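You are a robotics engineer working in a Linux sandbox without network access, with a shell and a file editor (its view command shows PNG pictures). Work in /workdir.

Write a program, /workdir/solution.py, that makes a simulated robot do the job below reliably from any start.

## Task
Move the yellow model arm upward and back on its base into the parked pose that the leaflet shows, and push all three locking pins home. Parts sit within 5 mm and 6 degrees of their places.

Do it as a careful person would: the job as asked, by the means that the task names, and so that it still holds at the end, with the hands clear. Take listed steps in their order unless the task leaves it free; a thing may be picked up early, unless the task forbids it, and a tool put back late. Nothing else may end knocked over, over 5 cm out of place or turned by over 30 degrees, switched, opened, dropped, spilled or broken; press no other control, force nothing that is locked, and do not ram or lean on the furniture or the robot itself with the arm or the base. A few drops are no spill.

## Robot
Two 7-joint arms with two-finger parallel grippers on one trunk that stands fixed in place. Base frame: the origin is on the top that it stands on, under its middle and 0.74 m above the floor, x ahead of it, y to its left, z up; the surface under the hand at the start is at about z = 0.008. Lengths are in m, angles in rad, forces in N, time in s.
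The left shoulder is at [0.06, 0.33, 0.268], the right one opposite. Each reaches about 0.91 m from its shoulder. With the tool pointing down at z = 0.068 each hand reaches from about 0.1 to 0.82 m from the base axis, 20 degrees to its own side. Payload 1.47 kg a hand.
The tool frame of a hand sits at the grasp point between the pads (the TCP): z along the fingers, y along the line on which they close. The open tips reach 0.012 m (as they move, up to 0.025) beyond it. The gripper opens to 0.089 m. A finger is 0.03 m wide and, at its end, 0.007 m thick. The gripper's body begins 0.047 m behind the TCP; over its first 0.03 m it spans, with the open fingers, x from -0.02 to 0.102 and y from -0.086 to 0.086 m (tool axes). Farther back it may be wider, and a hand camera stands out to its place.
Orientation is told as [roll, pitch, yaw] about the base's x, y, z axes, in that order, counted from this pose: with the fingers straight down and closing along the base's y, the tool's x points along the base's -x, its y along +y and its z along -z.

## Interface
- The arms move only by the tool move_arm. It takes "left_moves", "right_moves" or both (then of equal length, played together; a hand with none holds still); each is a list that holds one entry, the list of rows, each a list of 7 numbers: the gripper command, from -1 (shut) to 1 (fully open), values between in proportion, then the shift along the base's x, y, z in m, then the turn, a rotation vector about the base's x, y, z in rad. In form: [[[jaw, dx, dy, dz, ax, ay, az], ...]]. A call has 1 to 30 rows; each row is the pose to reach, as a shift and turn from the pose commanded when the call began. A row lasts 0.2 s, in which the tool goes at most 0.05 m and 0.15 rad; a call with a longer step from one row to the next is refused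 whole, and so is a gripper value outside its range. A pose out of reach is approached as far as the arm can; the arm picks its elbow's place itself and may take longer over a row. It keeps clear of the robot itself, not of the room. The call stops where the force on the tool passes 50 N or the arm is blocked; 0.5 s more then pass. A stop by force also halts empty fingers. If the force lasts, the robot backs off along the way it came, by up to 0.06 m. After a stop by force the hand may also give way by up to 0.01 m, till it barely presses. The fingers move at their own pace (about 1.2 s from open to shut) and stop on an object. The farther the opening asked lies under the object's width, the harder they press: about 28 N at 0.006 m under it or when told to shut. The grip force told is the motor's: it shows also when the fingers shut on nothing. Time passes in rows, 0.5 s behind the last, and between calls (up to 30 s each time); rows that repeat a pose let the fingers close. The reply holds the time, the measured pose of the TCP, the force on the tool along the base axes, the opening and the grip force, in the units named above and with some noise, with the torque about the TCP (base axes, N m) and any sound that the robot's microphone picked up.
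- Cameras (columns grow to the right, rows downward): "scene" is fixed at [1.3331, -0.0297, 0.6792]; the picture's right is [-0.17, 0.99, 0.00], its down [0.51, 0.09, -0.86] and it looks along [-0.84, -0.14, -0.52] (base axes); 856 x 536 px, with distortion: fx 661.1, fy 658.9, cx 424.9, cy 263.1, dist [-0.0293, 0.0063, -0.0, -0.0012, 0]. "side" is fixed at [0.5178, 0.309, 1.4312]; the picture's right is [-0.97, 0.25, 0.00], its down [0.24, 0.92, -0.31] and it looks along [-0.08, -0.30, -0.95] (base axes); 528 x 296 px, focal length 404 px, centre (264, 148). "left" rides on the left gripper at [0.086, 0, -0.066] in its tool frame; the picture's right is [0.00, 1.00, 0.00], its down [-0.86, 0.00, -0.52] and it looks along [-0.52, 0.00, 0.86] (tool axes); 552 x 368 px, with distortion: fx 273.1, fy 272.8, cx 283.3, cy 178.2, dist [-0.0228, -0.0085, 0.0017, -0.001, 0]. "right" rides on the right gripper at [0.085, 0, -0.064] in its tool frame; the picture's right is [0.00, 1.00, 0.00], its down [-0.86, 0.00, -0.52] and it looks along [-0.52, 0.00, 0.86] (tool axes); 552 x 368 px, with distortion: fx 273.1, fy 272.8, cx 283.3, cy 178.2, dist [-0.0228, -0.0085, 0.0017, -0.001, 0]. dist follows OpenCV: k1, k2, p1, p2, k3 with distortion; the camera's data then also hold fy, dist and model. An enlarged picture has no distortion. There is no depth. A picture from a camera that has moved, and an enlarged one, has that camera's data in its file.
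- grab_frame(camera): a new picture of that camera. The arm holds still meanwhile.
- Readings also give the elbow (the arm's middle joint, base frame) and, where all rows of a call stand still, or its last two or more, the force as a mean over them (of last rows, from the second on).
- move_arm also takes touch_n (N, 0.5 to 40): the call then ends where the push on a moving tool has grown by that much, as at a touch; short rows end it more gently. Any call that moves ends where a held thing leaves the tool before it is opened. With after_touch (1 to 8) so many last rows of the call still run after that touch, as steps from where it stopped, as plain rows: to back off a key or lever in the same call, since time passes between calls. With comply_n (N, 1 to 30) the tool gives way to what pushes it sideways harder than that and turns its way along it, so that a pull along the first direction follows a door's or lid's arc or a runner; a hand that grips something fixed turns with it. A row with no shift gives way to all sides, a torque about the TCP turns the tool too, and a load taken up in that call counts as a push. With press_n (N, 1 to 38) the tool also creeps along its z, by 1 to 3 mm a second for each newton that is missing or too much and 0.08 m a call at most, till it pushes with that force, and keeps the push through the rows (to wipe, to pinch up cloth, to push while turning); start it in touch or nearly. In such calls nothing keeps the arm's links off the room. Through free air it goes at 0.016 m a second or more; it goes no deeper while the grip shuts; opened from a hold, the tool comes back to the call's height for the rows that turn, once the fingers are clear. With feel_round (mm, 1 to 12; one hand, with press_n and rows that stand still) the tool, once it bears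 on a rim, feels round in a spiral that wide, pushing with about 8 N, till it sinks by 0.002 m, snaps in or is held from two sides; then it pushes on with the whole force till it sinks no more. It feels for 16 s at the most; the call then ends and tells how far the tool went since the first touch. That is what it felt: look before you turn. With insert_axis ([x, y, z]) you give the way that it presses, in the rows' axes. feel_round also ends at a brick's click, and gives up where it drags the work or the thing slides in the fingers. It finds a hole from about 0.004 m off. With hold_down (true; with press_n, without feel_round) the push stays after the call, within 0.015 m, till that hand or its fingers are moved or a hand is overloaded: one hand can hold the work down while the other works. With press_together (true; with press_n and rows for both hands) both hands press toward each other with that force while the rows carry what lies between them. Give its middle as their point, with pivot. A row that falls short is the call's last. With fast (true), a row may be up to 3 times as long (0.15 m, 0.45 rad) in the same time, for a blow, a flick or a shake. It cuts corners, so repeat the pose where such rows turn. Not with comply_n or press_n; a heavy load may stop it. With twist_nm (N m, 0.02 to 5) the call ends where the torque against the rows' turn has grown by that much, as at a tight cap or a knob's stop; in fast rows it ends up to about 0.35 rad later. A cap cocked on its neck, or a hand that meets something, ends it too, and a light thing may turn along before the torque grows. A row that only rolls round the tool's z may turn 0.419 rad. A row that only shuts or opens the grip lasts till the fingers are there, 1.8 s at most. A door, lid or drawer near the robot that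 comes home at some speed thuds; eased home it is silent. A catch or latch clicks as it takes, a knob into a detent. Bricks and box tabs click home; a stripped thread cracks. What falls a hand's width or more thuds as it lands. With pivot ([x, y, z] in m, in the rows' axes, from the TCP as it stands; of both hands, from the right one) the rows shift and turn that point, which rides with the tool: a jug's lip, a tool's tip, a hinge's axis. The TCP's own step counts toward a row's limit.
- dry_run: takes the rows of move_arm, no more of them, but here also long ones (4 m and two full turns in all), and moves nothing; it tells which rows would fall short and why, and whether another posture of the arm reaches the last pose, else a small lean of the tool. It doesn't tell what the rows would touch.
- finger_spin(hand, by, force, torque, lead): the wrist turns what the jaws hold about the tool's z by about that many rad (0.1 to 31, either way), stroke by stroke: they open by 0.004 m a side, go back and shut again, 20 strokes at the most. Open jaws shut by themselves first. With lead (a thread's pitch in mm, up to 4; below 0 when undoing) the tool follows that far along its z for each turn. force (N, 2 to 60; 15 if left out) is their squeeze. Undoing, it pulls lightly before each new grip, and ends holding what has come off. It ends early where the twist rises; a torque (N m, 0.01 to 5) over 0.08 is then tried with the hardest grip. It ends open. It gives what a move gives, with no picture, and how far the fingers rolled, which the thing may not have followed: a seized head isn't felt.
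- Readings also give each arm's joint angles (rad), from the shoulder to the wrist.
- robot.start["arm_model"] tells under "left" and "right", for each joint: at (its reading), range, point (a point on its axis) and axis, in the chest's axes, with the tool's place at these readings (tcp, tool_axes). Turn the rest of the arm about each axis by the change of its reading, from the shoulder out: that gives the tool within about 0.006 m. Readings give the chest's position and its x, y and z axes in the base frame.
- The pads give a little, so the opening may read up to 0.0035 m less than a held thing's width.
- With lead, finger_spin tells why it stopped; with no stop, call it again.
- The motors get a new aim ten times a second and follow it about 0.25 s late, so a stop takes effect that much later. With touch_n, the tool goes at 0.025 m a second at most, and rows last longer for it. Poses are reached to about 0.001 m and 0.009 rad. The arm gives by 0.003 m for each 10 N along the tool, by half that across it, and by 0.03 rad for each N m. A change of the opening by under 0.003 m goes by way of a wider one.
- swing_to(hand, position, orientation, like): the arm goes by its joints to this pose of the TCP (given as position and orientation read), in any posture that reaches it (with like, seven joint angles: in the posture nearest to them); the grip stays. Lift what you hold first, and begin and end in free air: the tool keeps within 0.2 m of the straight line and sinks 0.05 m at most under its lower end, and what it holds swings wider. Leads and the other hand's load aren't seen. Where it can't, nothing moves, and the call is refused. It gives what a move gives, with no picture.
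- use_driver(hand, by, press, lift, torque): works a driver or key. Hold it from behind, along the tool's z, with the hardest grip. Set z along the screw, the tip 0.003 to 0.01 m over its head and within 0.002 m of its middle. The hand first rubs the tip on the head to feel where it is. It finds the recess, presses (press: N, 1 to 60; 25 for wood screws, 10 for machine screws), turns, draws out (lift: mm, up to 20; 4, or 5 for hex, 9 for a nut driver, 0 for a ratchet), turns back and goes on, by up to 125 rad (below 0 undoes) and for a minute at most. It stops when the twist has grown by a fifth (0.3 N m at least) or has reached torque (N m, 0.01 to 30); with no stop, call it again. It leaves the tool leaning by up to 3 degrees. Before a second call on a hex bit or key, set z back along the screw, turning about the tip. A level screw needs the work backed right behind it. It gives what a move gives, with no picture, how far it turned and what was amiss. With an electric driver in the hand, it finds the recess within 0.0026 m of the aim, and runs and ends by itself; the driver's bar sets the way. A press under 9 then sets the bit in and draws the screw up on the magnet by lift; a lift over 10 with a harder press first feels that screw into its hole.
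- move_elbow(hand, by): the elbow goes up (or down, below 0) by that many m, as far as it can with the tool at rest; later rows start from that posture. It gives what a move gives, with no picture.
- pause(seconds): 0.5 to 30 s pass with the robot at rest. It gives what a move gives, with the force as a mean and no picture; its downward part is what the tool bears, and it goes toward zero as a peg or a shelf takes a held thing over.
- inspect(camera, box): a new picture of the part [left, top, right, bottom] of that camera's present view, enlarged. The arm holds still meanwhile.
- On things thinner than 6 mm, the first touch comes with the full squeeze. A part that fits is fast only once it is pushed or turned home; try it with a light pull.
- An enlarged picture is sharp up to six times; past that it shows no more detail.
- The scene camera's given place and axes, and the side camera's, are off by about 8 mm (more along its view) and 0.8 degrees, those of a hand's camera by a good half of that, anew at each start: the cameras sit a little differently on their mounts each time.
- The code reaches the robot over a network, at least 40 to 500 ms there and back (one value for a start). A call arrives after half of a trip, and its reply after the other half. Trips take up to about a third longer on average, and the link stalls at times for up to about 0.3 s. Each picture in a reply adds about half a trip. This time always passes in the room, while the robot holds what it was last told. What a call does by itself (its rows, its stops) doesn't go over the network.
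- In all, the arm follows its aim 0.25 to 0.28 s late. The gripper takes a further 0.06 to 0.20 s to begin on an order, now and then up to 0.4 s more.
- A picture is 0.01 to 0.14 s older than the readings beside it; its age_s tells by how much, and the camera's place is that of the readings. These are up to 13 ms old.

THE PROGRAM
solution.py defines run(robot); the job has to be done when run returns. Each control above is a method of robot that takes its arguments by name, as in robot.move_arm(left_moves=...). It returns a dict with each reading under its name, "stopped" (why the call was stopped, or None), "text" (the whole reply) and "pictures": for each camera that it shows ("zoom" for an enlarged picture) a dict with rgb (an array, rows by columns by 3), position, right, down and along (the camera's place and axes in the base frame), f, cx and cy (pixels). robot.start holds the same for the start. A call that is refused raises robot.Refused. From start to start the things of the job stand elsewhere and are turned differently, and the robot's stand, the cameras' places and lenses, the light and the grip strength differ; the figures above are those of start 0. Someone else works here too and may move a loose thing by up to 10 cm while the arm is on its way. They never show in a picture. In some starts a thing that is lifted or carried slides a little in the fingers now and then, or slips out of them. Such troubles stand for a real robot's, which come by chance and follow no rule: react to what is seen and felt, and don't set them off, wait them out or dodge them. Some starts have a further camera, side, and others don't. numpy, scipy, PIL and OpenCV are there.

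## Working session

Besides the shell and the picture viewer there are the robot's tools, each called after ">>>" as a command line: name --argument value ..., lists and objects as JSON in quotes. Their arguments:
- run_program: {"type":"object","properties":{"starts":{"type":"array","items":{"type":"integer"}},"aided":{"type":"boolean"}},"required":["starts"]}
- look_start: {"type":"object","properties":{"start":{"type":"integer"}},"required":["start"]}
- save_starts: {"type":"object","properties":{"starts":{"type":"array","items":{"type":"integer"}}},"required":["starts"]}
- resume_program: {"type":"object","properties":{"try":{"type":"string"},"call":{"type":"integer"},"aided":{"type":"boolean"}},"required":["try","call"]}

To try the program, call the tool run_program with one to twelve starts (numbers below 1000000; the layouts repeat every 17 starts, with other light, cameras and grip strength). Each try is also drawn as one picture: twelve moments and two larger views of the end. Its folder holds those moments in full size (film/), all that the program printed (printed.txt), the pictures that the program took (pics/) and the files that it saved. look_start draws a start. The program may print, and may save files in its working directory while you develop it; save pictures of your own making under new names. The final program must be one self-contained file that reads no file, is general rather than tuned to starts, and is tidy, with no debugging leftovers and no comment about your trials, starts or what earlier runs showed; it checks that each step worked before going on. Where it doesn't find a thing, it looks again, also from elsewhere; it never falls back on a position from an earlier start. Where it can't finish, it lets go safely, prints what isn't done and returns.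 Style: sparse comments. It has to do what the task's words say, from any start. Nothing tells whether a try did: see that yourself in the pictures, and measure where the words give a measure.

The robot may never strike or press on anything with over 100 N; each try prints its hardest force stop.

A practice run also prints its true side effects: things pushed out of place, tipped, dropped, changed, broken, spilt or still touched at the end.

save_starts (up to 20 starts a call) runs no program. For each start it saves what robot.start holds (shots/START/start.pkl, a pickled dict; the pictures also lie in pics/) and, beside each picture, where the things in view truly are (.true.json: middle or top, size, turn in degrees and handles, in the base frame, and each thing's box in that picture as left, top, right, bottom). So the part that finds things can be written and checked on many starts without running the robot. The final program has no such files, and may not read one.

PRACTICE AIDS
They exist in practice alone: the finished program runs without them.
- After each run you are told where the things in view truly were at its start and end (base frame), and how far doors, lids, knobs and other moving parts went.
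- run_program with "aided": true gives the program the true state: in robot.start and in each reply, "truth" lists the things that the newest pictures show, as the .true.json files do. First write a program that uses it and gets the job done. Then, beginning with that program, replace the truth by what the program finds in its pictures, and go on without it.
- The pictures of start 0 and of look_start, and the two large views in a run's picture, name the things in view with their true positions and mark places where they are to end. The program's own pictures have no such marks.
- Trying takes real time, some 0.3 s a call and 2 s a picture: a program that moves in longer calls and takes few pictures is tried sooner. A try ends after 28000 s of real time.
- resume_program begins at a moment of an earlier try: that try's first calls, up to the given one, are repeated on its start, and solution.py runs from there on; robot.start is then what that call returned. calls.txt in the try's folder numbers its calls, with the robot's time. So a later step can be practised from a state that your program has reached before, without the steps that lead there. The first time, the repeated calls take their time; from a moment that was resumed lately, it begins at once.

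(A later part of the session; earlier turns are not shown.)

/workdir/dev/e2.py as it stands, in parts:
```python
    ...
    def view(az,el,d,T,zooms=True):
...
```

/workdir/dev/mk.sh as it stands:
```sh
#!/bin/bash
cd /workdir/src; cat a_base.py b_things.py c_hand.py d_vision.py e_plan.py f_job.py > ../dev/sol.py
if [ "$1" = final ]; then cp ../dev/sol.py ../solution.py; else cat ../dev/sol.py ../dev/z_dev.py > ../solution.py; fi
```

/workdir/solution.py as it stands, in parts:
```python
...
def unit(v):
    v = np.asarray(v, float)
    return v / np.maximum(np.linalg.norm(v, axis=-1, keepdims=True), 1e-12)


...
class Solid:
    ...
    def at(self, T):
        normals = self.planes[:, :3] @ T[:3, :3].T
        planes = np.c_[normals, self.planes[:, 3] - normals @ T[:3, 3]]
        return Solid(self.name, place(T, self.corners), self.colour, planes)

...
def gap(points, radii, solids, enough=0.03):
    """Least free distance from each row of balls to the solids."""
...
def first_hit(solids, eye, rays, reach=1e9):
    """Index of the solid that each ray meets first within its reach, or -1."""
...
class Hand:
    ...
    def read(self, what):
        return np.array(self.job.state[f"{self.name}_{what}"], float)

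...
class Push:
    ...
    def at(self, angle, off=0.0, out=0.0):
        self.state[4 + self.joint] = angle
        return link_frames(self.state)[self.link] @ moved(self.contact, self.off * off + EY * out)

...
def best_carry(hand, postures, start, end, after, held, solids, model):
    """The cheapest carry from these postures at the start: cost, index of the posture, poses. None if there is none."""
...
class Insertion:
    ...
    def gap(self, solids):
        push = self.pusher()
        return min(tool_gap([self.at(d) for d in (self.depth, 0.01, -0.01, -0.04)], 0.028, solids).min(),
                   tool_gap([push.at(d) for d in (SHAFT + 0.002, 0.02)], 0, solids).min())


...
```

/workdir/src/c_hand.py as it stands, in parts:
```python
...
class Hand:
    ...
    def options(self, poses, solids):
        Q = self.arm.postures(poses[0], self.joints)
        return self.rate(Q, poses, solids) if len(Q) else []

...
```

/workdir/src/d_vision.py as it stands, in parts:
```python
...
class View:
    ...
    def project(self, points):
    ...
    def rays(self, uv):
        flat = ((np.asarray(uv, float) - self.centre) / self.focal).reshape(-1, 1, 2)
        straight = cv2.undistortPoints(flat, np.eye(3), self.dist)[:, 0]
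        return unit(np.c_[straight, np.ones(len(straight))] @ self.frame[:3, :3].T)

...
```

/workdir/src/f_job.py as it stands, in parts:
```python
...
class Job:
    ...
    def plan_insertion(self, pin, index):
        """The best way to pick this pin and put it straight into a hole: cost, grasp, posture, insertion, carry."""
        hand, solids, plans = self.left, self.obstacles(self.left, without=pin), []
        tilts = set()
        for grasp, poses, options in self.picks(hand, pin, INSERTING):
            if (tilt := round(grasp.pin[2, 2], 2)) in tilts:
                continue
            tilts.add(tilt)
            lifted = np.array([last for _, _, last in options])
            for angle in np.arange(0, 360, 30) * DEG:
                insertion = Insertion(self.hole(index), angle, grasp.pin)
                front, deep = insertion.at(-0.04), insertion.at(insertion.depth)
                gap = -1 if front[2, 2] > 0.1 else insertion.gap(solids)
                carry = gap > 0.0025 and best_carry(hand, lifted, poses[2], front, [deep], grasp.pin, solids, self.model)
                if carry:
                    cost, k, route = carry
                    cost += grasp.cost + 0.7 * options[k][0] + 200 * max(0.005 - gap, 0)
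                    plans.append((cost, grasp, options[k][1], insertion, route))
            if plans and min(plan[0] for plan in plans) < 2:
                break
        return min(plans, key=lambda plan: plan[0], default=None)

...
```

View /workdir/runs/021_start20/film.png

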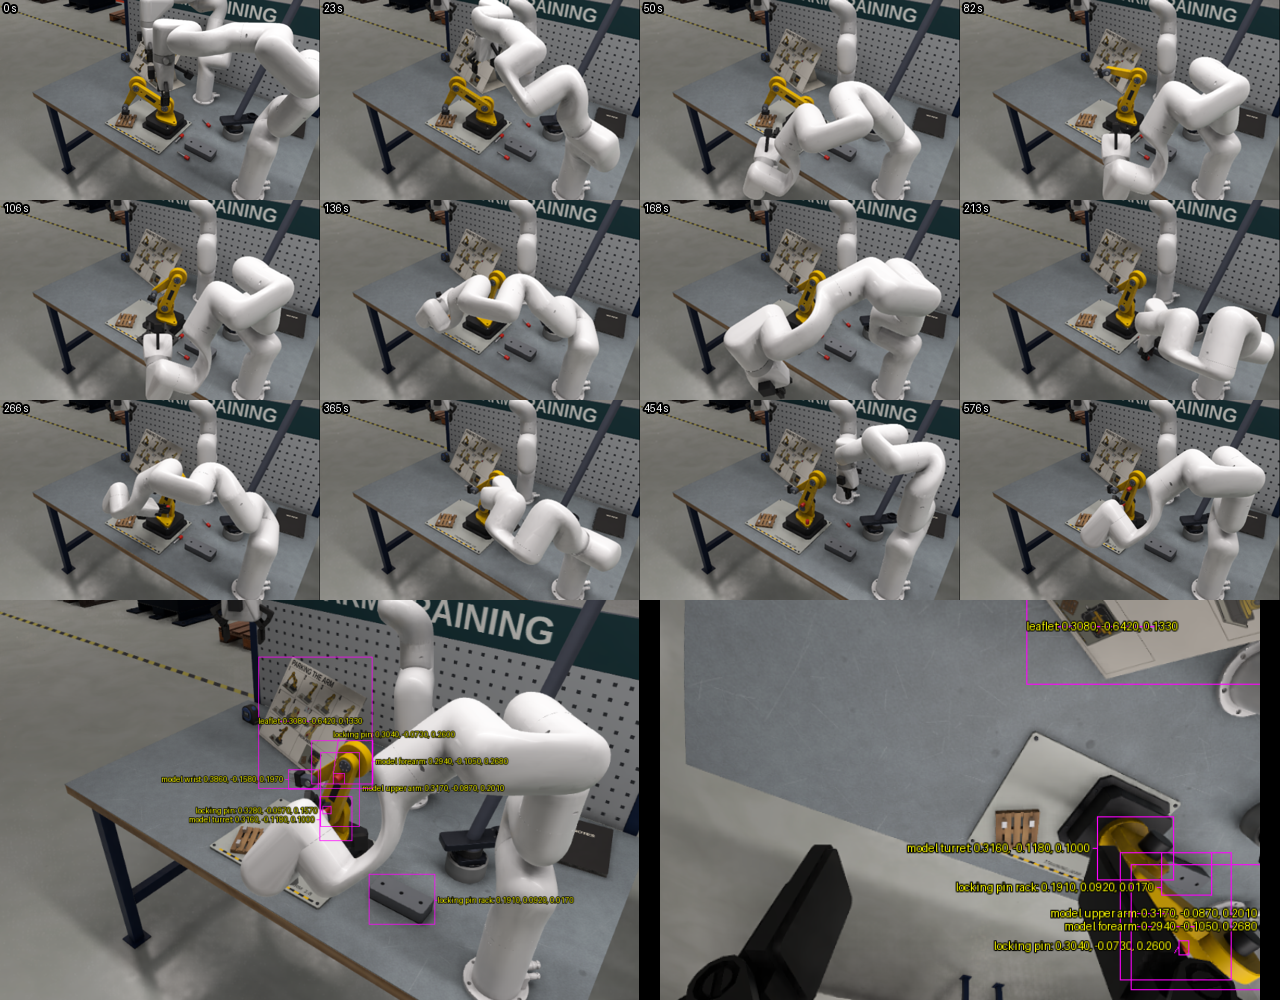

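```bash
cd /workdir; dev/mk.sh final; awk 'length>120{print FILENAME":"FNR": "length": "$0}' src/*.py; python -m pyflakes solution.py 2>&1 | head; python - <<'E'
import ast,re,collections
src=open('/workdir/solution.py').read(); t=ast.parse(src)
words=collections.Counter(re.findall(r'[A-Za-z_]\w*',src))
defs=set()
for n in ast.walk(t):
    if isinstance(n,(ast.FunctionDef,ast.ClassDef)): defs.add(n.name)
    elif isinstance(n,ast.Name) and isinstance(n.ctx,ast.Store): defs.add(n.id)
    elif isinstance(n,ast.Attribute) and isinstance(n.ctx,ast.Store): defs.add(n.attr)
    elif isinstance(n,ast.alias): defs.add(n.asname or n.name)
    elif isinstance(n,ast.arg): defs.add(n.arg)
print([d for d in defs if words[d]<2])
for f in ast.walk(t):
    if isinstance(f,ast.FunctionDef):
        st={n.id for n in ast.walk(f) if isinstance(n,ast.Name) and isinstance(n.ctx,ast.Store)}|{a.arg for a in f.args.args}
        ld={n.id for n in ast.walk(f) if isinstance(n,ast.Name) and isinstance(n.ctx,ast.Load)}
        u=st-ld-{'_','self','cls'}
        if u: print(f.name,u)
E
wc solution.py
```

```text
src/c_hand.py:67: 121:         """Run from these postures through the poses: first and last postures and costs of those that can, best first."""
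src/d_vision.py:67: 121:         clear = first_hit(self.screens, self.eye, unit(points - self.eye), np.linalg.norm(points - self.eye, axis=1)) < 0
src/d_vision.py:99: 122:     hits = first_hit(world, view.eye, view.rays(uv + normal * steps)).reshape(4, -1) if len(uv) else np.zeros((4, 0), int)
src/d_vision.py:154: 124:                 return np.concatenate([((v.project((at[k] @ p)[:, :3, 0]) - edge) * n).sum(1) for v, k, p, edge, n in data])
src/f_job.py:227: 124:             if x > -0.7 and -0.56 < y < 0.27 and not seated and first_hit(decoys, view.eye, unit([head - view.eye]))[0] < 0:
src/f_job.py:324: 121:                 carry = gap > 0.0025 and best_carry(hand, lifted, poses[2], front, [deep], grasp.pin, solids, self.model)
python3.13: No module named pyflakes
[]
 1824 11120 89397 solution.py
```

```bash
cd /workdir; python - <<'E'
def sub(p,a,b):
    s=open(p).read(); assert s.count(a)==1,(p,a); open(p,'w').write(s.replace(a,b))
sub('src/c_hand.py','"""Run from these postures through the poses: first and last postures and costs of those that can, best first."""','"""Cost, first and last posture for each of these postures that gets through the poses, best first."""')
sub('src/d_vision.py','''        clear = first_hit(self.screens, self.eye, unit(points - self.eye), np.linalg.norm(points - self.eye, axis=1)) < 0
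''','''        sight = points - self.eye
        clear = first_hit(self.screens, self.eye, unit(sight), np.linalg.norm(sight, axis=1)) < 0
''')
sub('src/d_vision.py','''    hits = first_hit(world, view.eye, view.rays(uv + normal * steps)).reshape(4, -1) if len(uv) else np.zeros((4, 0), int)
''','''    hits = np.zeros((4, 0), int)
    if len(uv):
        hits = first_hit(world, view.eye, view.rays(uv + normal * steps)).reshape(4, -1)
''')
sub('src/d_vision.py','''                return np.concatenate([((v.project((at[k] @ p)[:, :3, 0]) - edge) * n).sum(1) for v, k, p, edge, n in data])
''','''                return np.concatenate([((v.project((at[k] @ p)[:, :3, 0]) - edge) * n).sum(1)
                                       for v, k, p, edge, n in data])
''')
sub('src/f_job.py','''            if x > -0.7 and -0.56 < y < 0.27 and not seated and first_hit(decoys, view.eye, unit([head - view.eye]))[0] < 0:
''','''            drawn = first_hit(decoys, view.eye, unit([head - view.eye]))[0] >= 0
            if x > -0.7 and -0.56 < y < 0.27 and not seated and not drawn:
''')
sub('src/f_job.py','''                gap = -1 if front[2, 2] > 0.1 else insertion.gap(solids)
                carry = gap > 0.0025 and best_carry(hand, lifted, poses[2], front, [deep], grasp.pin, solids, self.model)
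                if carry:
                    cost, k, route = carry
                    cost += grasp.cost + 0.7 * options[k][0] + 200 * max(0.005 - gap, 0)
''','''                if front[2, 2] > 0.1 or (room := insertion.gap(solids)) <= 0.0025:
                    continue
                carry = best_carry(hand, lifted, poses[2], front, [deep], grasp.pin, solids, self.model)
                if carry:
                    cost, k, route = carry
                    cost += grasp.cost + 0.7 * options[k][0] + 200 * max(0.005 - room, 0)
''')
E
dev/mk.sh final; awk 'length>120' solution.py | wc -l; grep -n '#' solution.py; grep -n "open(\|pickle\|truth\|import" solution.py; cd dev; OMP_NUM_THREADS=1 python sim.py 0 5
```

```text
0
23:# ---------------------------------------------------------------- geometry
159:# ---------------------------------------------------------------- the things of the job
161:# Model frame: origin on the table under the turret's axis, x to the pallet, y to the pin side.
162:# Joints: turret, upper arm, forearm, wrist. Each link's z runs along it.
197:# Name, link, mouth and way in of each hole, in the leaflet's order.
203:# The bench that the model is screwed to, in the model frame.
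210:# The robot's camera post, in the base frame.
215:# Pin frame: origin in the middle of the head, z to the tip.
250:# ---------------------------------------------------------------- the robot's body
301:    # Balls that cover the links: between which joints, how far along, and radius.
386:# ---------------------------------------------------------------- moving a hand
534:# ---------------------------------------------------------------- seeing
959:# ---------------------------------------------------------------- planning the hands' work
969:    # Link, fingertip's place on it, way off the contact, turn of the fingers, and how far to overdrive.
1046:# With the tip away from the camera, it looks along the pin and shows well where the tip is.
1169:# ---------------------------------------------------------------- the job
1186:    # -------- what is where
1211:    # -------- looking
1273:    # -------- finding the model
1339:    # -------- parking the model
1386:    # -------- finding the pins
1459:    # -------- planning for the pins
1554:    # -------- handling the pins
1777:    # -------- the whole
2:import warnings
3:from functools import lru_cache
4:from itertools import islice, permutations, product
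6:import cv2
7:import numpy as np
8:from scipy.ndimage import gaussian_filter1d
9:from scipy.spatial import ConvexHull
10:from scipy.spatial.transform import Rotation
0 None ok 8s L(-202,-83,149) L(-360,6,-135) L(-211,153,16) 
5 None ok 5s L(-167,104,77) L(-343,173,132) L(-194,-121,70)shift0.3 L(-260,120,-90) 
```

>>> run_program --starts '[1003,1004,1005,1006,1007,1008,1009,1010,1011]'

```text
start 1003: the program ran to its end; ended at 416 s after 224 calls; force stops 0; side effects: none; picture: runs/022_start1003/film.png
truly, at the start (base frame, m): locking pin middle [0.124, 0.075, 0.009], turned 90.0 degrees; locking pin middle [0.189, -0.079, 0.009], turned 14.0 degrees; locking pin middle [0.374, 0.063, 0.009], turned -119.0 degrees; model forearm middle [0.538, -0.245, 0.196], turned to -98.0 degrees (shut -148.0, open -60.0); model upper arm middle [0.46, -0.19, 0.172], turned to -55.0 degrees (shut -55.0, open 18.0); model turret middle [0.39, -0.192, 0.1], turned to 28.0 degrees (shut -40.0, open 60.0); model wrist middle [0.593, -0.233, 0.08], turned to -27.0 degrees (shut -50.0, open 35.0); locking pin rack middle [0.262, 0.021, 0.017], turned 135.0 degrees; leaflet middle [0.502, -0.579, 0.133], turned 146.0 degrees
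truly, at the end (base frame, m): locking pin middle [0.398, -0.168, 0.157], turned 136.0 degrees; locking pin middle [0.374, -0.144, 0.26], turned 135.0 degrees; locking pin middle [0.396, -0.11, 0.062], turned -46.0 degrees; model upper arm middle [0.388, -0.158, 0.201], turned to 18.3 degrees (shut -55.0, open 18.0); locking pin rack middle [0.262, 0.021, 0.017], turned 135.0 degrees; model forearm middle [0.364, -0.175, 0.268], turned to -148.3 degrees (shut -148.0, open -60.0); model turret middle [0.387, -0.188, 0.1], turned to -0.1 degrees (shut -40.0, open 60.0); model wrist middle [0.456, -0.229, 0.198], turned to 34.6 degrees (shut -50.0, open 35.0); leaflet middle [0.502, -0.579, 0.133], turned 146.0 degrees
truly, parts that move: model forearm turns from -148 (shut) to -60 (open) degrees: -98 at the start, -148.3 to -98 on the way, -148.3 at the end; model upper arm turns from -55 (shut) to 18 (open) degrees: -55 at the start, -55 to 18.3 on the way, 18.3 at the end; model turret turns from -40 (shut) to 60 (open) degrees: 28 at the start, -0.3 to 30 on the way, -0.1 at the end; model wrist turns from -50 (shut) to 35 (open) degrees: -27 at the start, -27.2 to 35.1 on the way, 34.6 at the end
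The model arm is parked and its three pins are home.

start 1004: the program ran to its end; ended at 534 s after 257 calls; force stops 0; side effects: none; picture: runs/022_start1004/film.png
truly, at the start (base frame, m): locking pin middle [0.093, 0.069, 0.009], turned 43.0 degrees; locking pin middle [0.279, 0.127, 0.009], turned -32.0 degrees; locking pin middle [0.143, -0.119, 0.009], turned 45.0 degrees; model forearm middle [0.468, -0.174, 0.196], turned to -98.0 degrees (shut -148.0, open -60.0); model upper arm middle [0.389, -0.12, 0.172], turned to -55.0 degrees (shut -55.0, open 18.0); model wrist middle [0.522, -0.162, 0.08], turned to -27.0 degrees (shut -50.0, open 35.0); model turret middle [0.319, -0.121, 0.1], turned to 28.0 degrees (shut -40.0, open 60.0); locking pin rack middle [0.191, 0.092, 0.017], turned 135.0 degrees; leaflet middle [0.556, -0.602, 0.133], turned 151.0 degrees
truly, at the end (base frame, m): locking pin middle [0.328, -0.097, 0.157], turned 136.0 degrees; locking pin middle [0.325, -0.04, 0.062], turned -82.0 degrees; locking pin middle [0.304, -0.073, 0.26], turned 135.0 degrees; model upper arm middle [0.317, -0.087, 0.201], turned to 18.3 degrees (shut -55.0, open 18.0); locking pin rack middle [0.191, 0.092, 0.017], turned 135.0 degrees; model forearm middle [0.294, -0.105, 0.268], turned to -148.3 degrees (shut -148.0, open -60.0); model turret middle [0.316, -0.118, 0.1], turned to 0.0 degrees (shut -40.0, open 60.0); model wrist middle [0.386, -0.158, 0.198], turned to 34.7 degrees (shut -50.0, open 35.0); leaflet middle [0.556, -0.602, 0.133], turned 151.0 degrees
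truly, parts that move: model forearm turns from -148 (shut) to -60 (open) degrees: -98 at the start, -148.3 to -98 on the way, -148.3 at the end; model upper arm turns from -55 (shut) to 18 (open) degrees: -55 at the start, -55 to 18.3 on the way, 18.3 at the end; model wrist turns from -50 (shut) to 35 (open) degrees: -27 at the start, -27.2 to 35.3 on the way, 34.7 at the end; model turret turns from -40 (shut) to 60 (open) degrees: 28 at the start, -0.1 to 28.7 on the way, 0 at the end
the left arm would not swing: it found no way there; nothing moved
The model arm is parked and its three pins are home.

start 1005: the program ran to its end; ended at 302 s after 169 calls; force stops 0; side effects: none; picture: runs/022_start1005/film.png
truly, at the start (base frame, m): locking pin middle [0.127, 0.049, 0.009], turned 72.0 degrees; locking pin middle [0.254, 0.169, 0.009], turned 29.0 degrees; locking pin middle [0.33, 0.127, 0.009], turned 28.0 degrees; model upper arm middle [0.389, -0.12, 0.172], turned to -55.0 degrees (shut -55.0, open 18.0); model forearm middle [0.468, -0.174, 0.196], turned to -98.0 degrees (shut -148.0, open -60.0); model turret middle [0.319, -0.121, 0.1], turned to 28.0 degrees (shut -40.0, open 60.0); model wrist middle [0.522, -0.162, 0.08], turned to -27.0 degrees (shut -50.0, open 35.0); locking pin rack middle [0.191, 0.092, 0.017], turned 135.0 degrees
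truly, at the end (base frame, m): locking pin middle [0.304, -0.073, 0.26], turned 135.0 degrees; locking pin middle [0.328, -0.097, 0.157], turned 137.0 degrees; locking pin middle [0.325, -0.04, 0.062], turned -85.0 degrees; model upper arm middle [0.317, -0.087, 0.201], turned to 18.3 degrees (shut -55.0, open 18.0); locking pin rack middle [0.191, 0.092, 0.017], turned 135.0 degrees; model forearm middle [0.294, -0.105, 0.268], turned to -148.3 degrees (shut -148.0, open -60.0); model turret middle [0.316, -0.118, 0.1], turned to 0.0 degrees (shut -40.0, open 60.0); model wrist middle [0.386, -0.158, 0.198], turned to 34.7 degrees (shut -50.0, open 35.0); leaflet middle [0.461, -0.607, 0.133], turned 131.0 degrees
truly, parts that move: model upper arm turns from -55 (shut) to 18 (open) degrees: -55 at the start, -55 to 18.3 on the way, 18.3 at the end; model forearm turns from -148 (shut) to -60 (open) degrees: -98 at the start, -148.3 to -98 on the way, -148.3 at the end; model turret turns from -40 (shut) to 60 (open) degrees: 28 at the start, -0 to 28.9 on the way, 0 at the end; model wrist turns from -50 (shut) to 35 (open) degrees: -27 at the start, -27.2 to 35.3 on the way, 34.7 at the end
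The model arm is parked and its three pins are home.

start 1006: the program ran to its end; ended at 500 s after 255 calls; force stops 0; side effects: none; picture: runs/022_start1006/film.png
truly, at the start (base frame, m): locking pin middle [0.108, -0.1, 0.009], turned -162.0 degrees; locking pin middle [0.276, 0.113, 0.009], turned -139.0 degrees; locking pin middle [0.272, 0.002, 0.009], turned -44.0 degrees; model upper arm middle [0.389, -0.12, 0.172], turned to -55.0 degrees (shut -55.0, open 18.0); model forearm middle [0.468, -0.174, 0.196], turned to -98.0 degrees (shut -148.0, open -60.0); model turret middle [0.319, -0.121, 0.1], turned to 28.0 degrees (shut -40.0, open 60.0); model wrist middle [0.522, -0.162, 0.08], turned to -27.0 degrees (shut -50.0, open 35.0); locking pin rack middle [0.191, 0.092, 0.017], turned 135.0 degrees
truly, at the end (base frame, m): locking pin middle [0.304, -0.073, 0.26], turned 135.0 degrees; locking pin middle [0.328, -0.097, 0.157], turned 135.0 degrees; locking pin middle [0.325, -0.04, 0.062], turned -89.0 degrees; model upper arm middle [0.317, -0.087, 0.201], turned to 18.3 degrees (shut -55.0, open 18.0); locking pin rack middle [0.191, 0.092, 0.017], turned 135.0 degrees; model forearm middle [0.294, -0.105, 0.268], turned to -148.3 degrees (shut -148.0, open -60.0); model turret middle [0.316, -0.118, 0.1], turned to -0.1 degrees (shut -40.0, open 60.0); model wrist middle [0.386, -0.158, 0.197], turned to 33.1 degrees (shut -50.0, open 35.0); leaflet middle [0.308, -0.642, 0.133], turned 116.0 degrees
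truly, parts that move: model upper arm turns from -55 (shut) to 18 (open) degrees: -55 at the start, -55 to 18.3 on the way, 18.3 at the end; model forearm turns from -148 (shut) to -60 (open) degrees: -98 at the start, -148.3 to -98 on the way, -148.3 at the end; model turret turns from -40 (shut) to 60 (open) degrees: 28 at the start, -0.2 to 28.9 on the way, -0.1 at the end; model wrist turns from -50 (shut) to 35 (open) degrees: -27 at the start, -28.1 to 35 on the way, 33.1 at the end
The model arm is parked and its three pins are home.

start 1007: the program ran to its end; ended at 480 s after 253 calls; force stops 0; side effects: none; picture: runs/022_start1007/film.png
truly, at the start (base frame, m): locking pin middle [0.279, 0.178, 0.009], turned 88.0 degrees; locking pin middle [0.162, 0.223, 0.009], turned -167.0 degrees; locking pin middle [0.121, 0.01, 0.009], turned -134.0 degrees; model upper arm middle [0.389, -0.12, 0.172], turned to -55.0 degrees (shut -55.0, open 18.0); model forearm middle [0.468, -0.174, 0.196], turned to -98.0 degrees (shut -148.0, open -60.0); model turret middle [0.319, -0.121, 0.1], turned to 28.0 degrees (shut -40.0, open 60.0); model wrist middle [0.522, -0.162, 0.08], turned to -27.0 degrees (shut -50.0, open 35.0); locking pin rack middle [0.191, 0.092, 0.017], turned 135.0 degrees
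truly, at the end (base frame, m): locking pin middle [0.325, -0.04, 0.062], turned -64.0 degrees; locking pin middle [0.304, -0.073, 0.26], turned -41.0 degrees; locking pin middle [0.328, -0.097, 0.157], turned 135.0 degrees; model upper arm middle [0.317, -0.087, 0.201], turned to 18.3 degrees (shut -55.0, open 18.0); locking pin rack middle [0.191, 0.092, 0.017], turned 135.0 degrees; model forearm middle [0.294, -0.105, 0.268], turned to -148.3 degrees (shut -148.0, open -60.0); model turret middle [0.316, -0.118, 0.1], turned to 0.1 degrees (shut -40.0, open 60.0); model wrist middle [0.386, -0.158, 0.197], turned to 34.3 degrees (shut -50.0, open 35.0); leaflet middle [0.607, -0.629, 0.133], turned 140.0 degrees
truly, parts that move: model upper arm turns from -55 (shut) to 18 (open) degrees: -55 at the start, -55 to 18.3 on the way, 18.3 at the end; model forearm turns from -148 (shut) to -60 (open) degrees: -98 at the start, -148.3 to -98 on the way, -148.3 at the end; model turret turns from -40 (shut) to 60 (open) degrees: 28 at the start, 0.1 to 30.3 on the way, 0.1 at the end; model wrist turns from -50 (shut) to 35 (open) degrees: -27 at the start, -27.2 to 35.3 on the way, 34.3 at the end
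the fingers did not close on the pin
The model arm is parked and its three pins are home.

start 1008: the program ran to its end; ended at 339 s after 211 calls; force stops 0; side effects: none; picture: runs/022_start1008/film.png
truly, at the start (base frame, m): locking pin middle [0.193, -0.123, 0.009], turned -65.0 degrees; locking pin middle [0.277, 0.203, 0.009], turned -3.0 degrees; locking pin middle [0.37, 0.019, 0.009], turned -58.0 degrees; model upper arm middle [0.46, -0.19, 0.172], turned to -55.0 degrees (shut -55.0, open 18.0); model forearm middle [0.538, -0.245, 0.196], turned to -98.0 degrees (shut -148.0, open -60.0); model turret middle [0.39, -0.192, 0.1], turned to 28.0 degrees (shut -40.0, open 60.0); model wrist middle [0.593, -0.233, 0.08], turned to -27.0 degrees (shut -50.0, open 35.0); locking pin rack middle [0.177, -0.047, 0.017], turned 116.0 degrees
truly, at the end (base frame, m): locking pin middle [0.374, -0.144, 0.26], turned 136.0 degrees; locking pin middle [0.399, -0.168, 0.157], turned -45.0 degrees; locking pin middle [0.396, -0.111, 0.062], turned -56.0 degrees; model upper arm middle [0.388, -0.158, 0.201], turned to 18.3 degrees (shut -55.0, open 18.0); model forearm middle [0.364, -0.175, 0.268], turned to -148.3 degrees (shut -148.0, open -60.0); model turret middle [0.387, -0.188, 0.1], turned to -0.0 degrees (shut -40.0, open 60.0); model wrist middle [0.456, -0.228, 0.198], turned to 34.7 degrees (shut -50.0, open 35.0); locking pin rack middle [0.177, -0.047, 0.017], turned 116.0 degrees; leaflet middle [0.668, -0.671, 0.133], turned 116.0 degrees
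truly, parts that move: model upper arm turns from -55 (shut) to 18 (open) degrees: -55 at the start, -55 to 18.3 on the way, 18.3 at the end; model forearm turns from -148 (shut) to -60 (open) degrees: -98 at the start, -148.3 to -98 on the way, -148.3 at the end; model turret turns from -40 (shut) to 60 (open) degrees: 28 at the start, -0.1 to 29.3 on the way, -0 at the end; model wrist turns from -50 (shut) to 35 (open) degrees: -27 at the start, -27.6 to 35.3 on the way, 34.7 at the end
the fingers did not close on the pin
The model arm is parked and its three pins are home.

start 1009: the program ran to its end; ended at 356 s after 208 calls; force stops 0; side effects: none; picture: runs/022_start1009/film.png
truly, at the start (base frame, m): locking pin middle [0.21, -0.11, 0.009], turned -68.0 degrees; locking pin middle [0.357, 0.025, 0.009], turned 32.0 degrees; locking pin middle [0.129, -0.022, 0.009], turned -168.0 degrees; model forearm middle [0.538, -0.245, 0.196], turned to -98.0 degrees (shut -148.0, open -60.0); model upper arm middle [0.46, -0.19, 0.172], turned to -55.0 degrees (shut -55.0, open 18.0); model turret middle [0.39, -0.192, 0.1], turned to 28.0 degrees (shut -40.0, open 60.0); model wrist middle [0.593, -0.233, 0.08], turned to -27.0 degrees (shut -50.0, open 35.0); locking pin rack middle [0.262, 0.021, 0.017], turned 135.0 degrees; leaflet middle [0.5, -0.677, 0.133], turned 133.0 degrees
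truly, at the end (base frame, m): locking pin middle [0.396, -0.111, 0.062], turned -23.0 degrees; locking pin middle [0.374, -0.144, 0.26], turned 135.0 degrees; locking pin middle [0.398, -0.168, 0.157], turned 135.0 degrees; model upper arm middle [0.388, -0.158, 0.201], turned to 18.3 degrees (shut -55.0, open 18.0); locking pin rack middle [0.262, 0.021, 0.017], turned 135.0 degrees; model forearm middle [0.364, -0.175, 0.268], turned to -148.3 degrees (shut -148.0, open -60.0); model turret middle [0.387, -0.188, 0.1], turned to 0.0 degrees (shut -40.0, open 60.0); model wrist middle [0.456, -0.228, 0.197], turned to 33.8 degrees (shut -50.0, open 35.0); leaflet middle [0.5, -0.677, 0.133], turned 133.0 degrees
truly, parts that move: model forearm turns from -148 (shut) to -60 (open) degrees: -98 at the start, -148.3 to -98 on the way, -148.3 at the end; model upper arm turns from -55 (shut) to 18 (open) degrees: -55 at the start, -55 to 18.3 on the way, 18.3 at the end; model turret turns from -40 (shut) to 60 (open) degrees: 28 at the start, 0 to 29.4 on the way, 0 at the end; model wrist turns from -50 (shut) to 35 (open) degrees: -27 at the start, -27.2 to 35.1 on the way, 33.8 at the end
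The model arm is parked and its three pins are home.

start 1010: the program ran to its end; ended at 374 s after 197 calls; force stops 0; side effects: none; picture: runs/022_start1010/film.png
truly, at the start (base frame, m): locking pin middle [0.324, 0.134, 0.009], turned -150.0 degrees; locking pin middle [0.232, -0.135, 0.009], turned 114.0 degrees; locking pin middle [0.365, 0.113, 0.007], turned 56.0 degrees; model upper arm middle [0.46, -0.19, 0.172], turned to -55.0 degrees (shut -55.0, open 18.0); model forearm middle [0.538, -0.245, 0.196], turned to -98.0 degrees (shut -148.0, open -60.0); model turret middle [0.39, -0.192, 0.1], turned to 28.0 degrees (shut -40.0, open 60.0); locking pin rack middle [0.262, 0.021, 0.017], turned 135.0 degrees; model wrist middle [0.593, -0.233, 0.08], turned to -27.0 degrees (shut -50.0, open 35.0)
truly, at the end (base frame, m): locking pin middle [0.398, -0.168, 0.157], turned 137.0 degrees; locking pin middle [0.374, -0.144, 0.26], turned 135.0 degrees; locking pin middle [0.396, -0.11, 0.062], turned -55.0 degrees; model upper arm middle [0.388, -0.158, 0.201], turned to 18.3 degrees (shut -55.0, open 18.0); locking pin rack middle [0.262, 0.021, 0.017], turned 135.0 degrees; model forearm middle [0.364, -0.175, 0.268], turned to -148.3 degrees (shut -148.0, open -60.0); model turret middle [0.387, -0.188, 0.1], turned to 0.1 degrees (shut -40.0, open 60.0); model wrist middle [0.456, -0.228, 0.198], turned to 34.6 degrees (shut -50.0, open 35.0); leaflet middle [0.38, -0.71, 0.133], turned 125.0 degrees
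truly, parts that move: model upper arm turns from -55 (shut) to 18 (open) degrees: -55 at the start, -55 to 18.3 on the way, 18.3 at the end; model forearm turns from -148 (shut) to -60 (open) degrees: -98 at the start, -148.3 to -98 on the way, -148.3 at the end; model turret turns from -40 (shut) to 60 (open) degrees: 28 at the start, 0 to 30.3 on the way, 0.1 at the end; model wrist turns from -50 (shut) to 35 (open) degrees: -27 at the start, -28 to 35.3 on the way, 34.6 at the end
The model arm is parked and its three pins are home.

start 1011: the program ran to its end; ended at 387 s after 224 calls; force stops 0; side effects: none; picture: runs/022_start1011/film.png
truly, at the start (base frame, m): locking pin middle [0.16, -0.072, 0.009], turned -138.0 degrees; locking pin middle [0.168, 0.254, 0.009], turned -142.0 degrees; locking pin middle [0.263, 0.168, 0.009], turned 57.0 degrees; model upper arm middle [0.389, -0.12, 0.172], turned to -55.0 degrees (shut -55.0, open 18.0); model forearm middle [0.468, -0.174, 0.196], turned to -98.0 degrees (shut -148.0, open -60.0); model turret middle [0.319, -0.121, 0.1], turned to 28.0 degrees (shut -40.0, open 60.0); model wrist middle [0.522, -0.162, 0.08], turned to -27.0 degrees (shut -50.0, open 35.0); locking pin rack middle [0.191, 0.092, 0.017], turned 135.0 degrees
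truly, at the end (base frame, m): locking pin middle [0.304, -0.073, 0.26], turned 135.0 degrees; locking pin middle [0.328, -0.097, 0.157], turned 135.0 degrees; locking pin middle [0.325, -0.04, 0.062], turned -87.0 degrees; model upper arm middle [0.317, -0.087, 0.201], turned to 18.3 degrees (shut -55.0, open 18.0); locking pin rack middle [0.191, 0.092, 0.017], turned 135.0 degrees; model forearm middle [0.294, -0.105, 0.268], turned to -148.3 degrees (shut -148.0, open -60.0); model turret middle [0.316, -0.118, 0.1], turned to 0.0 degrees (shut -40.0, open 60.0); model wrist middle [0.386, -0.158, 0.198], turned to 34.8 degrees (shut -50.0, open 35.0); leaflet middle [0.368, -0.61, 0.133], turned 138.0 degrees
truly, parts that move: model upper arm turns from -55 (shut) to 18 (open) degrees: -55 at the start, -55 to 18.3 on the way, 18.3 at the end; model forearm turns from -148 (shut) to -60 (open) degrees: -98 at the start, -148.3 to -98 on the way, -148.3 at the end; model turret turns from -40 (shut) to 60 (open) degrees: 28 at the start, -0 to 29.8 on the way, 0 at the end; model wrist turns from -50 (shut) to 35 (open) degrees: -27 at the start, -27.2 to 35.3 on the way, 34.8 at the end
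The model arm is parked and its three pins are home.
```

>>> run_program --starts '[1012,1013,1014,1015,1016,1017,1018,1019]'

```text
start 1012: the program ran to its end; ended at 318 s after 194 calls; force stops 0; side effects: none; picture: runs/023_start1012/film.png
truly, at the start (base frame, m): locking pin middle [0.267, 0.175, 0.009], turned -44.0 degrees; locking pin middle [0.349, 0.091, 0.009], turned 151.0 degrees; locking pin middle [0.397, 0.114, 0.009], turned 138.0 degrees; model upper arm middle [0.46, -0.19, 0.172], turned to -55.0 degrees (shut -55.0, open 18.0); model turret middle [0.39, -0.192, 0.1], turned to 28.0 degrees (shut -40.0, open 60.0); model forearm middle [0.538, -0.245, 0.196], turned to -98.0 degrees (shut -148.0, open -60.0); model wrist middle [0.593, -0.233, 0.08], turned to -27.0 degrees (shut -50.0, open 35.0); locking pin rack middle [0.262, 0.021, 0.017], turned 135.0 degrees
truly, at the end (base frame, m): locking pin middle [0.396, -0.111, 0.062], turned -22.0 degrees; locking pin middle [0.374, -0.144, 0.26], turned 135.0 degrees; locking pin middle [0.398, -0.168, 0.157], turned -45.0 degrees; model upper arm middle [0.388, -0.158, 0.201], turned to 18.3 degrees (shut -55.0, open 18.0); locking pin rack middle [0.262, 0.021, 0.017], turned 135.0 degrees; model forearm middle [0.364, -0.175, 0.268], turned to -148.3 degrees (shut -148.0, open -60.0); model turret middle [0.387, -0.188, 0.1], turned to 0.0 degrees (shut -40.0, open 60.0); model wrist middle [0.456, -0.228, 0.197], turned to 34.4 degrees (shut -50.0, open 35.0); leaflet middle [0.58, -0.616, 0.133], turned 144.0 degrees
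truly, parts that move: model upper arm turns from -55 (shut) to 18 (open) degrees: -55 at the start, -55 to 18.3 on the way, 18.3 at the end; model turret turns from -40 (shut) to 60 (open) degrees: 28 at the start, 0 to 29.4 on the way, 0 at the end; model forearm turns from -148 (shut) to -60 (open) degrees: -98 at the start, -148.3 to -98 on the way, -148.3 at the end; model wrist turns from -50 (shut) to 35 (open) degrees: -27 at the start, -27.2 to 35.2 on the way, 34.4 at the end
The model arm is parked and its three pins are home.

start 1013: the program ran to its end; ended at 223 s after 106 calls; force stops 0; side effects: ma pin1 is still touched; picture: runs/023_start1013/film.png
truly, at the start (base frame, m): locking pin middle [0.051, 0.152, 0.009], turned 170.0 degrees; locking pin middle [0.31, 0.149, 0.009], turned -42.0 degrees; locking pin middle [0.318, 0.036, 0.011], turned 173.0 degrees; model upper arm middle [0.389, -0.12, 0.172], turned to -55.0 degrees (shut -55.0, open 18.0); model forearm middle [0.468, -0.174, 0.196], turned to -98.0 degrees (shut -148.0, open -60.0); model turret middle [0.319, -0.121, 0.1], turned to 28.0 degrees (shut -40.0, open 60.0); model wrist middle [0.522, -0.162, 0.08], turned to -27.0 degrees (shut -50.0, open 35.0); locking pin rack middle [0.191, 0.092, 0.017], turned 135.0 degrees
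truly, at the end (base frame, m): locking pin middle [0.051, 0.152, 0.009], turned 170.0 degrees; locking pin middle [0.327, -0.04, 0.146], turned 5.0 degrees; locking pin middle [0.318, 0.036, 0.011], turned 173.0 degrees; model upper arm middle [0.317, -0.087, 0.201], turned to 18.3 degrees (shut -55.0, open 18.0); model turret middle [0.316, -0.118, 0.1], turned to -0.2 degrees (shut -40.0, open 60.0); model forearm middle [0.294, -0.104, 0.268], turned to -148.3 degrees (shut -148.0, open -60.0); model wrist middle [0.385, -0.158, 0.198], turned to 35.3 degrees (shut -50.0, open 35.0); locking pin rack middle [0.191, 0.092, 0.017], turned 135.0 degrees; leaflet middle [0.61, -0.59, 0.133], turned 144.0 degrees
truly, parts that move: model upper arm turns from -55 (shut) to 18 (open) degrees: -55 at the start, -55 to 18.3 on the way, 18.3 at the end; model forearm turns from -148 (shut) to -60 (open) degrees: -98 at the start, -148.3 to -98 on the way, -148.3 at the end; model turret turns from -40 (shut) to 60 (open) degrees: 28 at the start, -0.2 to 29.2 on the way, -0.2 at the end; model wrist turns from -50 (shut) to 35 (open) degrees: -27 at the start, -27.2 to 35.3 on the way, 35.3 at the end
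the pin has slid too far in the fingers
there is no place to lay the pin down
there is no place to lay the pin down
there is no place to lay the pin down
there is no place to lay the pin down
there is no place to lay the pin down
there is no place to lay the pin down
Not done: pushing the turret pin home, pushing the shoulder pin home, pushing the elbow pin home

start 1014: the program ran to its end; ended at 385 s after 209 calls; force stops 0; side effects: none; picture: runs/023_start1014/film.png
truly, at the start (base frame, m): locking pin middle [0.407, 0.007, 0.011], turned -125.0 degrees; locking pin middle [0.273, 0.171, 0.009], turned 134.0 degrees; locking pin middle [0.201, -0.024, 0.009], turned 20.0 degrees; model upper arm middle [0.46, -0.19, 0.172], turned to -55.0 degrees (shut -55.0, open 18.0); model turret middle [0.39, -0.192, 0.1], turned to 28.0 degrees (shut -40.0, open 60.0); model forearm middle [0.538, -0.245, 0.196], turned to -98.0 degrees (shut -148.0, open -60.0); model wrist middle [0.593, -0.233, 0.08], turned to -27.0 degrees (shut -50.0, open 35.0); locking pin rack middle [0.262, 0.021, 0.017], turned 135.0 degrees
truly, at the end (base frame, m): locking pin middle [0.396, -0.11, 0.062], turned 53.0 degrees; locking pin middle [0.398, -0.168, 0.157], turned 134.0 degrees; locking pin middle [0.374, -0.144, 0.26], turned 135.0 degrees; model upper arm middle [0.388, -0.158, 0.201], turned to 18.3 degrees (shut -55.0, open 18.0); locking pin rack middle [0.262, 0.021, 0.017], turned 135.0 degrees; model forearm middle [0.364, -0.175, 0.268], turned to -148.3 degrees (shut -148.0, open -60.0); model turret middle [0.387, -0.188, 0.1], turned to 0.1 degrees (shut -40.0, open 60.0); model wrist middle [0.456, -0.228, 0.197], turned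 to 34.5 degrees (shut -50.0, open 35.0); leaflet middle [0.652, -0.64, 0.133], turned 139.0 degrees
truly, parts that move: model upper arm turns from -55 (shut) to 18 (open) degrees: -55 at the start, -55 to 18.3 on the way, 18.3 at the end; model turret turns from -40 (shut) to 60 (open) degrees: 28 at the start, 0.1 to 29.7 on the way, 0.1 at the end; model forearm turns from -148 (shut) to -60 (open) degrees: -98 at the start, -148.3 to -98 on the way, -148.3 at the end; model wrist turns from -50 (shut) to 35 (open) degrees: -27 at the start, -27.2 to 35.3 on the way, 34.5 at the end
the fingers did not close on the pin
the left hand was stopped: stopped in row 18 (left hand): the held thing left the tool; the commanded pose is now the measured one
The model arm is parked and its three pins are home.

start 1015: the program ran to its end; ended at 352 s after 227 calls; force stops 0; side effects: none; picture: runs/023_start1015/film.png
truly, at the start (base frame, m): locking pin middle [0.129, -0.131, 0.009], turned 93.0 degrees; locking pin middle [0.132, 0.094, 0.009], turned -168.0 degrees; locking pin middle [0.181, 0.112, 0.009], turned -26.0 degrees; model forearm middle [0.538, -0.245, 0.196], turned to -98.0 degrees (shut -148.0, open -60.0); model upper arm middle [0.46, -0.19, 0.172], turned to -55.0 degrees (shut -55.0, open 18.0); leaflet middle [0.53, -0.662, 0.133], turned 127.0 degrees; model wrist middle [0.593, -0.233, 0.08], turned to -27.0 degrees (shut -50.0, open 35.0); model turret middle [0.39, -0.192, 0.1], turned to 28.0 degrees (shut -40.0, open 60.0); locking pin rack middle [0.262, 0.021, 0.017], turned 135.0 degrees
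truly, at the end (base frame, m): locking pin middle [0.398, -0.168, 0.157], turned 136.0 degrees; locking pin middle [0.396, -0.111, 0.062], turned 68.0 degrees; locking pin middle [0.374, -0.144, 0.26], turned 137.0 degrees; model upper arm middle [0.388, -0.158, 0.201], turned to 18.3 degrees (shut -55.0, open 18.0); locking pin rack middle [0.262, 0.021, 0.017], turned 135.0 degrees; model forearm middle [0.364, -0.175, 0.268], turned to -148.3 degrees (shut -148.0, open -60.0); model turret middle [0.387, -0.188, 0.1], turned to -0.0 degrees (shut -40.0, open 60.0); model wrist middle [0.456, -0.229, 0.197], turned to 34.4 degrees (shut -50.0, open 35.0); leaflet middle [0.53, -0.662, 0.133], turned 127.0 degrees
truly, parts that move: model forearm turns from -148 (shut) to -60 (open) degrees: -98 at the start, -148.3 to -98 on the way, -148.3 at the end; model upper arm turns from -55 (shut) to 18 (open) degrees: -55 at the start, -55 to 18.3 on the way, 18.3 at the end; model wrist turns from -50 (shut) to 35 (open) degrees: -27 at the start, -27.2 to 35.3 on the way, 34.4 at the end; model turret turns from -40 (shut) to 60 (open) degrees: 28 at the start, -0.1 to 30.2 on the way, -0 at the end
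the left hand was stopped: stopped in row 18 (left hand): the held thing left the tool; the commanded pose is now the measured one
the left hand was stopped: stopped in row 16 (left hand): the held thing left the tool; the commanded pose is now the measured one
The model arm is parked and its three pins are home.

start 1016: the program ran to its end; ended at 327 s after 187 calls; force stops 0; side effects: none; picture: runs/023_start1016/film.png
truly, at the start (base frame, m): locking pin middle [0.221, -0.104, 0.009], turned 111.0 degrees; locking pin middle [0.131, -0.016, 0.009], turned 58.0 degrees; locking pin middle [0.248, -0.05, 0.009], turned 80.0 degrees; model forearm middle [0.538, -0.245, 0.196], turned to -98.0 degrees (shut -148.0, open -60.0); model upper arm middle [0.46, -0.19, 0.172], turned to -55.0 degrees (shut -55.0, open 18.0); model turret middle [0.39, -0.192, 0.1], turned to 28.0 degrees (shut -40.0, open 60.0); leaflet middle [0.482, -0.636, 0.133], turned 133.0 degrees; model wrist middle [0.593, -0.233, 0.08], turned to -27.0 degrees (shut -50.0, open 35.0); locking pin rack middle [0.262, 0.021, 0.017], turned 135.0 degrees
truly, at the end (base frame, m): locking pin middle [0.398, -0.168, 0.157], turned 135.0 degrees; locking pin middle [0.396, -0.11, 0.062], turned -24.0 degrees; locking pin middle [0.374, -0.144, 0.26], turned 135.0 degrees; model upper arm middle [0.388, -0.158, 0.201], turned to 18.3 degrees (shut -55.0, open 18.0); model forearm middle [0.364, -0.175, 0.268], turned to -148.3 degrees (shut -148.0, open -60.0); model wrist middle [0.456, -0.229, 0.198], turned to 34.7 degrees (shut -50.0, open 35.0); model turret middle [0.387, -0.188, 0.1], turned to -0.0 degrees (shut -40.0, open 60.0); leaflet middle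 [0.482, -0.636, 0.133], turned 133.0 degrees; locking pin rack middle [0.262, 0.021, 0.017], turned 135.0 degrees
truly, parts that move: model forearm turns from -148 (shut) to -60 (open) degrees: -98 at the start, -148.3 to -98 on the way, -148.3 at the end; model upper arm turns from -55 (shut) to 18 (open) degrees: -55 at the start, -55 to 18.3 on the way, 18.3 at the end; model turret turns from -40 (shut) to 60 (open) degrees: 28 at the start, -0.1 to 29.5 on the way, -0 at the end; model wrist turns from -50 (shut) to 35 (open) degrees: -27 at the start, -27.2 to 35.2 on the way, 34.7 at the end
The model arm is parked and its three pins are home.

start 1017: the program ran to its end; ended at 514 s after 271 calls; force stops 0; side effects: none; picture: runs/023_start1017/film.png
truly, at the start (base frame, m): locking pin middle [0.283, 0.12, 0.009], turned 13.0 degrees; locking pin middle [0.207, 0.196, 0.009], turned -105.0 degrees; locking pin middle [0.022, 0.168, 0.009], turned -149.0 degrees; model forearm middle [0.468, -0.174, 0.196], turned to -98.0 degrees (shut -148.0, open -60.0); model upper arm middle [0.389, -0.12, 0.172], turned to -55.0 degrees (shut -55.0, open 18.0); model turret middle [0.319, -0.121, 0.1], turned to 28.0 degrees (shut -40.0, open 60.0); model wrist middle [0.522, -0.162, 0.08], turned to -27.0 degrees (shut -50.0, open 35.0); locking pin rack middle [0.191, 0.092, 0.017], turned 135.0 degrees
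truly, at the end (base frame, m): locking pin middle [0.325, -0.039, 0.062], turned -74.0 degrees; locking pin middle [0.304, -0.073, 0.26], turned -52.0 degrees; locking pin middle [0.328, -0.097, 0.157], turned 138.0 degrees; model upper arm middle [0.317, -0.087, 0.201], turned to 18.3 degrees (shut -55.0, open 18.0); locking pin rack middle [0.191, 0.092, 0.017], turned 135.0 degrees; model forearm middle [0.294, -0.105, 0.268], turned to -148.3 degrees (shut -148.0, open -60.0); model turret middle [0.316, -0.118, 0.1], turned to -0.1 degrees (shut -40.0, open 60.0); model wrist middle [0.386, -0.158, 0.197], turned to 33.7 degrees (shut -50.0, open 35.0); leaflet middle [0.574, -0.591, 0.133], turned 131.0 degrees
truly, parts that move: model forearm turns from -148 (shut) to -60 (open) degrees: -98 at the start, -148.3 to -98 on the way, -148.3 at the end; model upper arm turns from -55 (shut) to 18 (open) degrees: -55 at the start, -55 to 18.3 on the way, 18.3 at the end; model turret turns from -40 (shut) to 60 (open) degrees: 28 at the start, -0.2 to 29 on the way, -0.1 at the end; model wrist turns from -50 (shut) to 35 (open) degrees: -27 at the start, -28 to 35.2 on the way, 33.7 at the end
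the left hand was stopped: stopped in row 1 (left hand): the held thing left the tool; the commanded pose is now the measured one
the fingers did not close on the pin
The model arm is parked and its three pins are home.

start 1018: the program ran to its end; ended at 379 s after 188 calls; force stops 0; side effects: none; picture: runs/023_start1018/film.png
truly, at the start (base frame, m): locking pin middle [0.232, -0.021, 0.009], turned -72.0 degrees; locking pin middle [0.298, 0.269, 0.004], turned 112.0 degrees; locking pin middle [0.089, 0.165, 0.009], turned 93.0 degrees; model upper arm middle [0.389, -0.12, 0.172], turned to -55.0 degrees (shut -55.0, open 18.0); model forearm middle [0.468, -0.174, 0.196], turned to -98.0 degrees (shut -148.0, open -60.0); model turret middle [0.319, -0.121, 0.1], turned to 28.0 degrees (shut -40.0, open 60.0); model wrist middle [0.522, -0.162, 0.08], turned to -27.0 degrees (shut -50.0, open 35.0); locking pin rack middle [0.191, 0.092, 0.017], turned 135.0 degrees
truly, at the end (base frame, m): locking pin middle [0.325, -0.04, 0.062], turned -22.0 degrees; locking pin middle [0.328, -0.097, 0.157], turned -42.0 degrees; locking pin middle [0.304, -0.073, 0.26], turned 136.0 degrees; model upper arm middle [0.317, -0.087, 0.201], turned to 18.3 degrees (shut -55.0, open 18.0); locking pin rack middle [0.191, 0.092, 0.017], turned 135.0 degrees; model forearm middle [0.294, -0.105, 0.268], turned to -148.3 degrees (shut -148.0, open -60.0); model turret middle [0.316, -0.118, 0.1], turned to 0.0 degrees (shut -40.0, open 60.0); model wrist middle [0.386, -0.158, 0.197], turned to 34.2 degrees (shut -50.0, open 35.0); leaflet middle [0.354, -0.577, 0.133], turned 130.0 degrees
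truly, parts that move: model upper arm turns from -55 (shut) to 18 (open) degrees: -55 at the start, -55 to 18.3 on the way, 18.3 at the end; model forearm turns from -148 (shut) to -60 (open) degrees: -98 at the start, -148.3 to -98 on the way, -148.3 at the end; model turret turns from -40 (shut) to 60 (open) degrees: 28 at the start, -0.2 to 29.6 on the way, 0 at the end; model wrist turns from -50 (shut) to 35 (open) degrees: -27 at the start, -27.2 to 35.3 on the way, 34.2 at the end
The model arm is parked and its three pins are home.

start 1019: the program ran to its end; ended at 1285 s after 538 calls; force stops 0; side effects: none; picture: runs/023_start1019/film.png
truly, at the start (base frame, m): locking pin middle [0.233, -0.081, 0.009], turned -101.0 degrees; locking pin middle [0.372, 0.022, 0.009], turned -133.0 degrees; locking pin middle [0.311, 0.146, 0.009], turned -48.0 degrees; model upper arm middle [0.46, -0.19, 0.172], turned to -55.0 degrees (shut -55.0, open 18.0); model turret middle [0.39, -0.192, 0.1], turned to 28.0 degrees (shut -40.0, open 60.0); model forearm middle [0.538, -0.245, 0.196], turned to -98.0 degrees (shut -148.0, open -60.0); locking pin rack middle [0.262, 0.021, 0.017], turned 135.0 degrees; model wrist middle [0.593, -0.233, 0.08], turned to -27.0 degrees (shut -50.0, open 35.0)
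truly, at the end (base frame, m): locking pin middle [0.396, -0.111, 0.062], turned -37.0 degrees; locking pin middle [0.399, -0.168, 0.157], turned 136.0 degrees; locking pin middle [0.375, -0.144, 0.26], turned -38.0 degrees; model upper arm middle [0.388, -0.158, 0.201], turned to 18.1 degrees (shut -55.0, open 18.0); locking pin rack middle [0.262, 0.021, 0.017], turned 135.0 degrees; model forearm middle [0.365, -0.176, 0.268], turned to -148.3 degrees (shut -148.0, open -60.0); model turret middle [0.387, -0.188, 0.1], turned to -0.0 degrees (shut -40.0, open 60.0); model wrist middle [0.456, -0.229, 0.197], turned to 33.8 degrees (shut -50.0, open 35.0); leaflet middle [0.62, -0.641, 0.133], turned 135.0 degrees
truly, parts that move: model upper arm turns from -55 (shut) to 18 (open) degrees: -55 at the start, -55 to 18.3 on the way, 18.1 at the end; model turret turns from -40 (shut) to 60 (open) degrees: 28 at the start, -0.2 to 29.7 on the way, -0 at the end; model forearm turns from -148 (shut) to -60 (open) degrees: -98 at the start, -148.3 to -98 on the way, -148.3 at the end; model wrist turns from -50 (shut) to 35 (open) degrees: -27 at the start, -28 to 34.5 on the way, 33.8 at the end
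the left hand was stopped: stopped in row 1 (left hand): the held thing left the tool; the commanded pose is now the measured one
the left hand was stopped: stopped in row 1 (left hand): the held thing left the tool; the commanded pose is now the measured one
no hand gets at a loose pin
no hand gets at a loose pin
The model arm is parked and its three pins are home.
```

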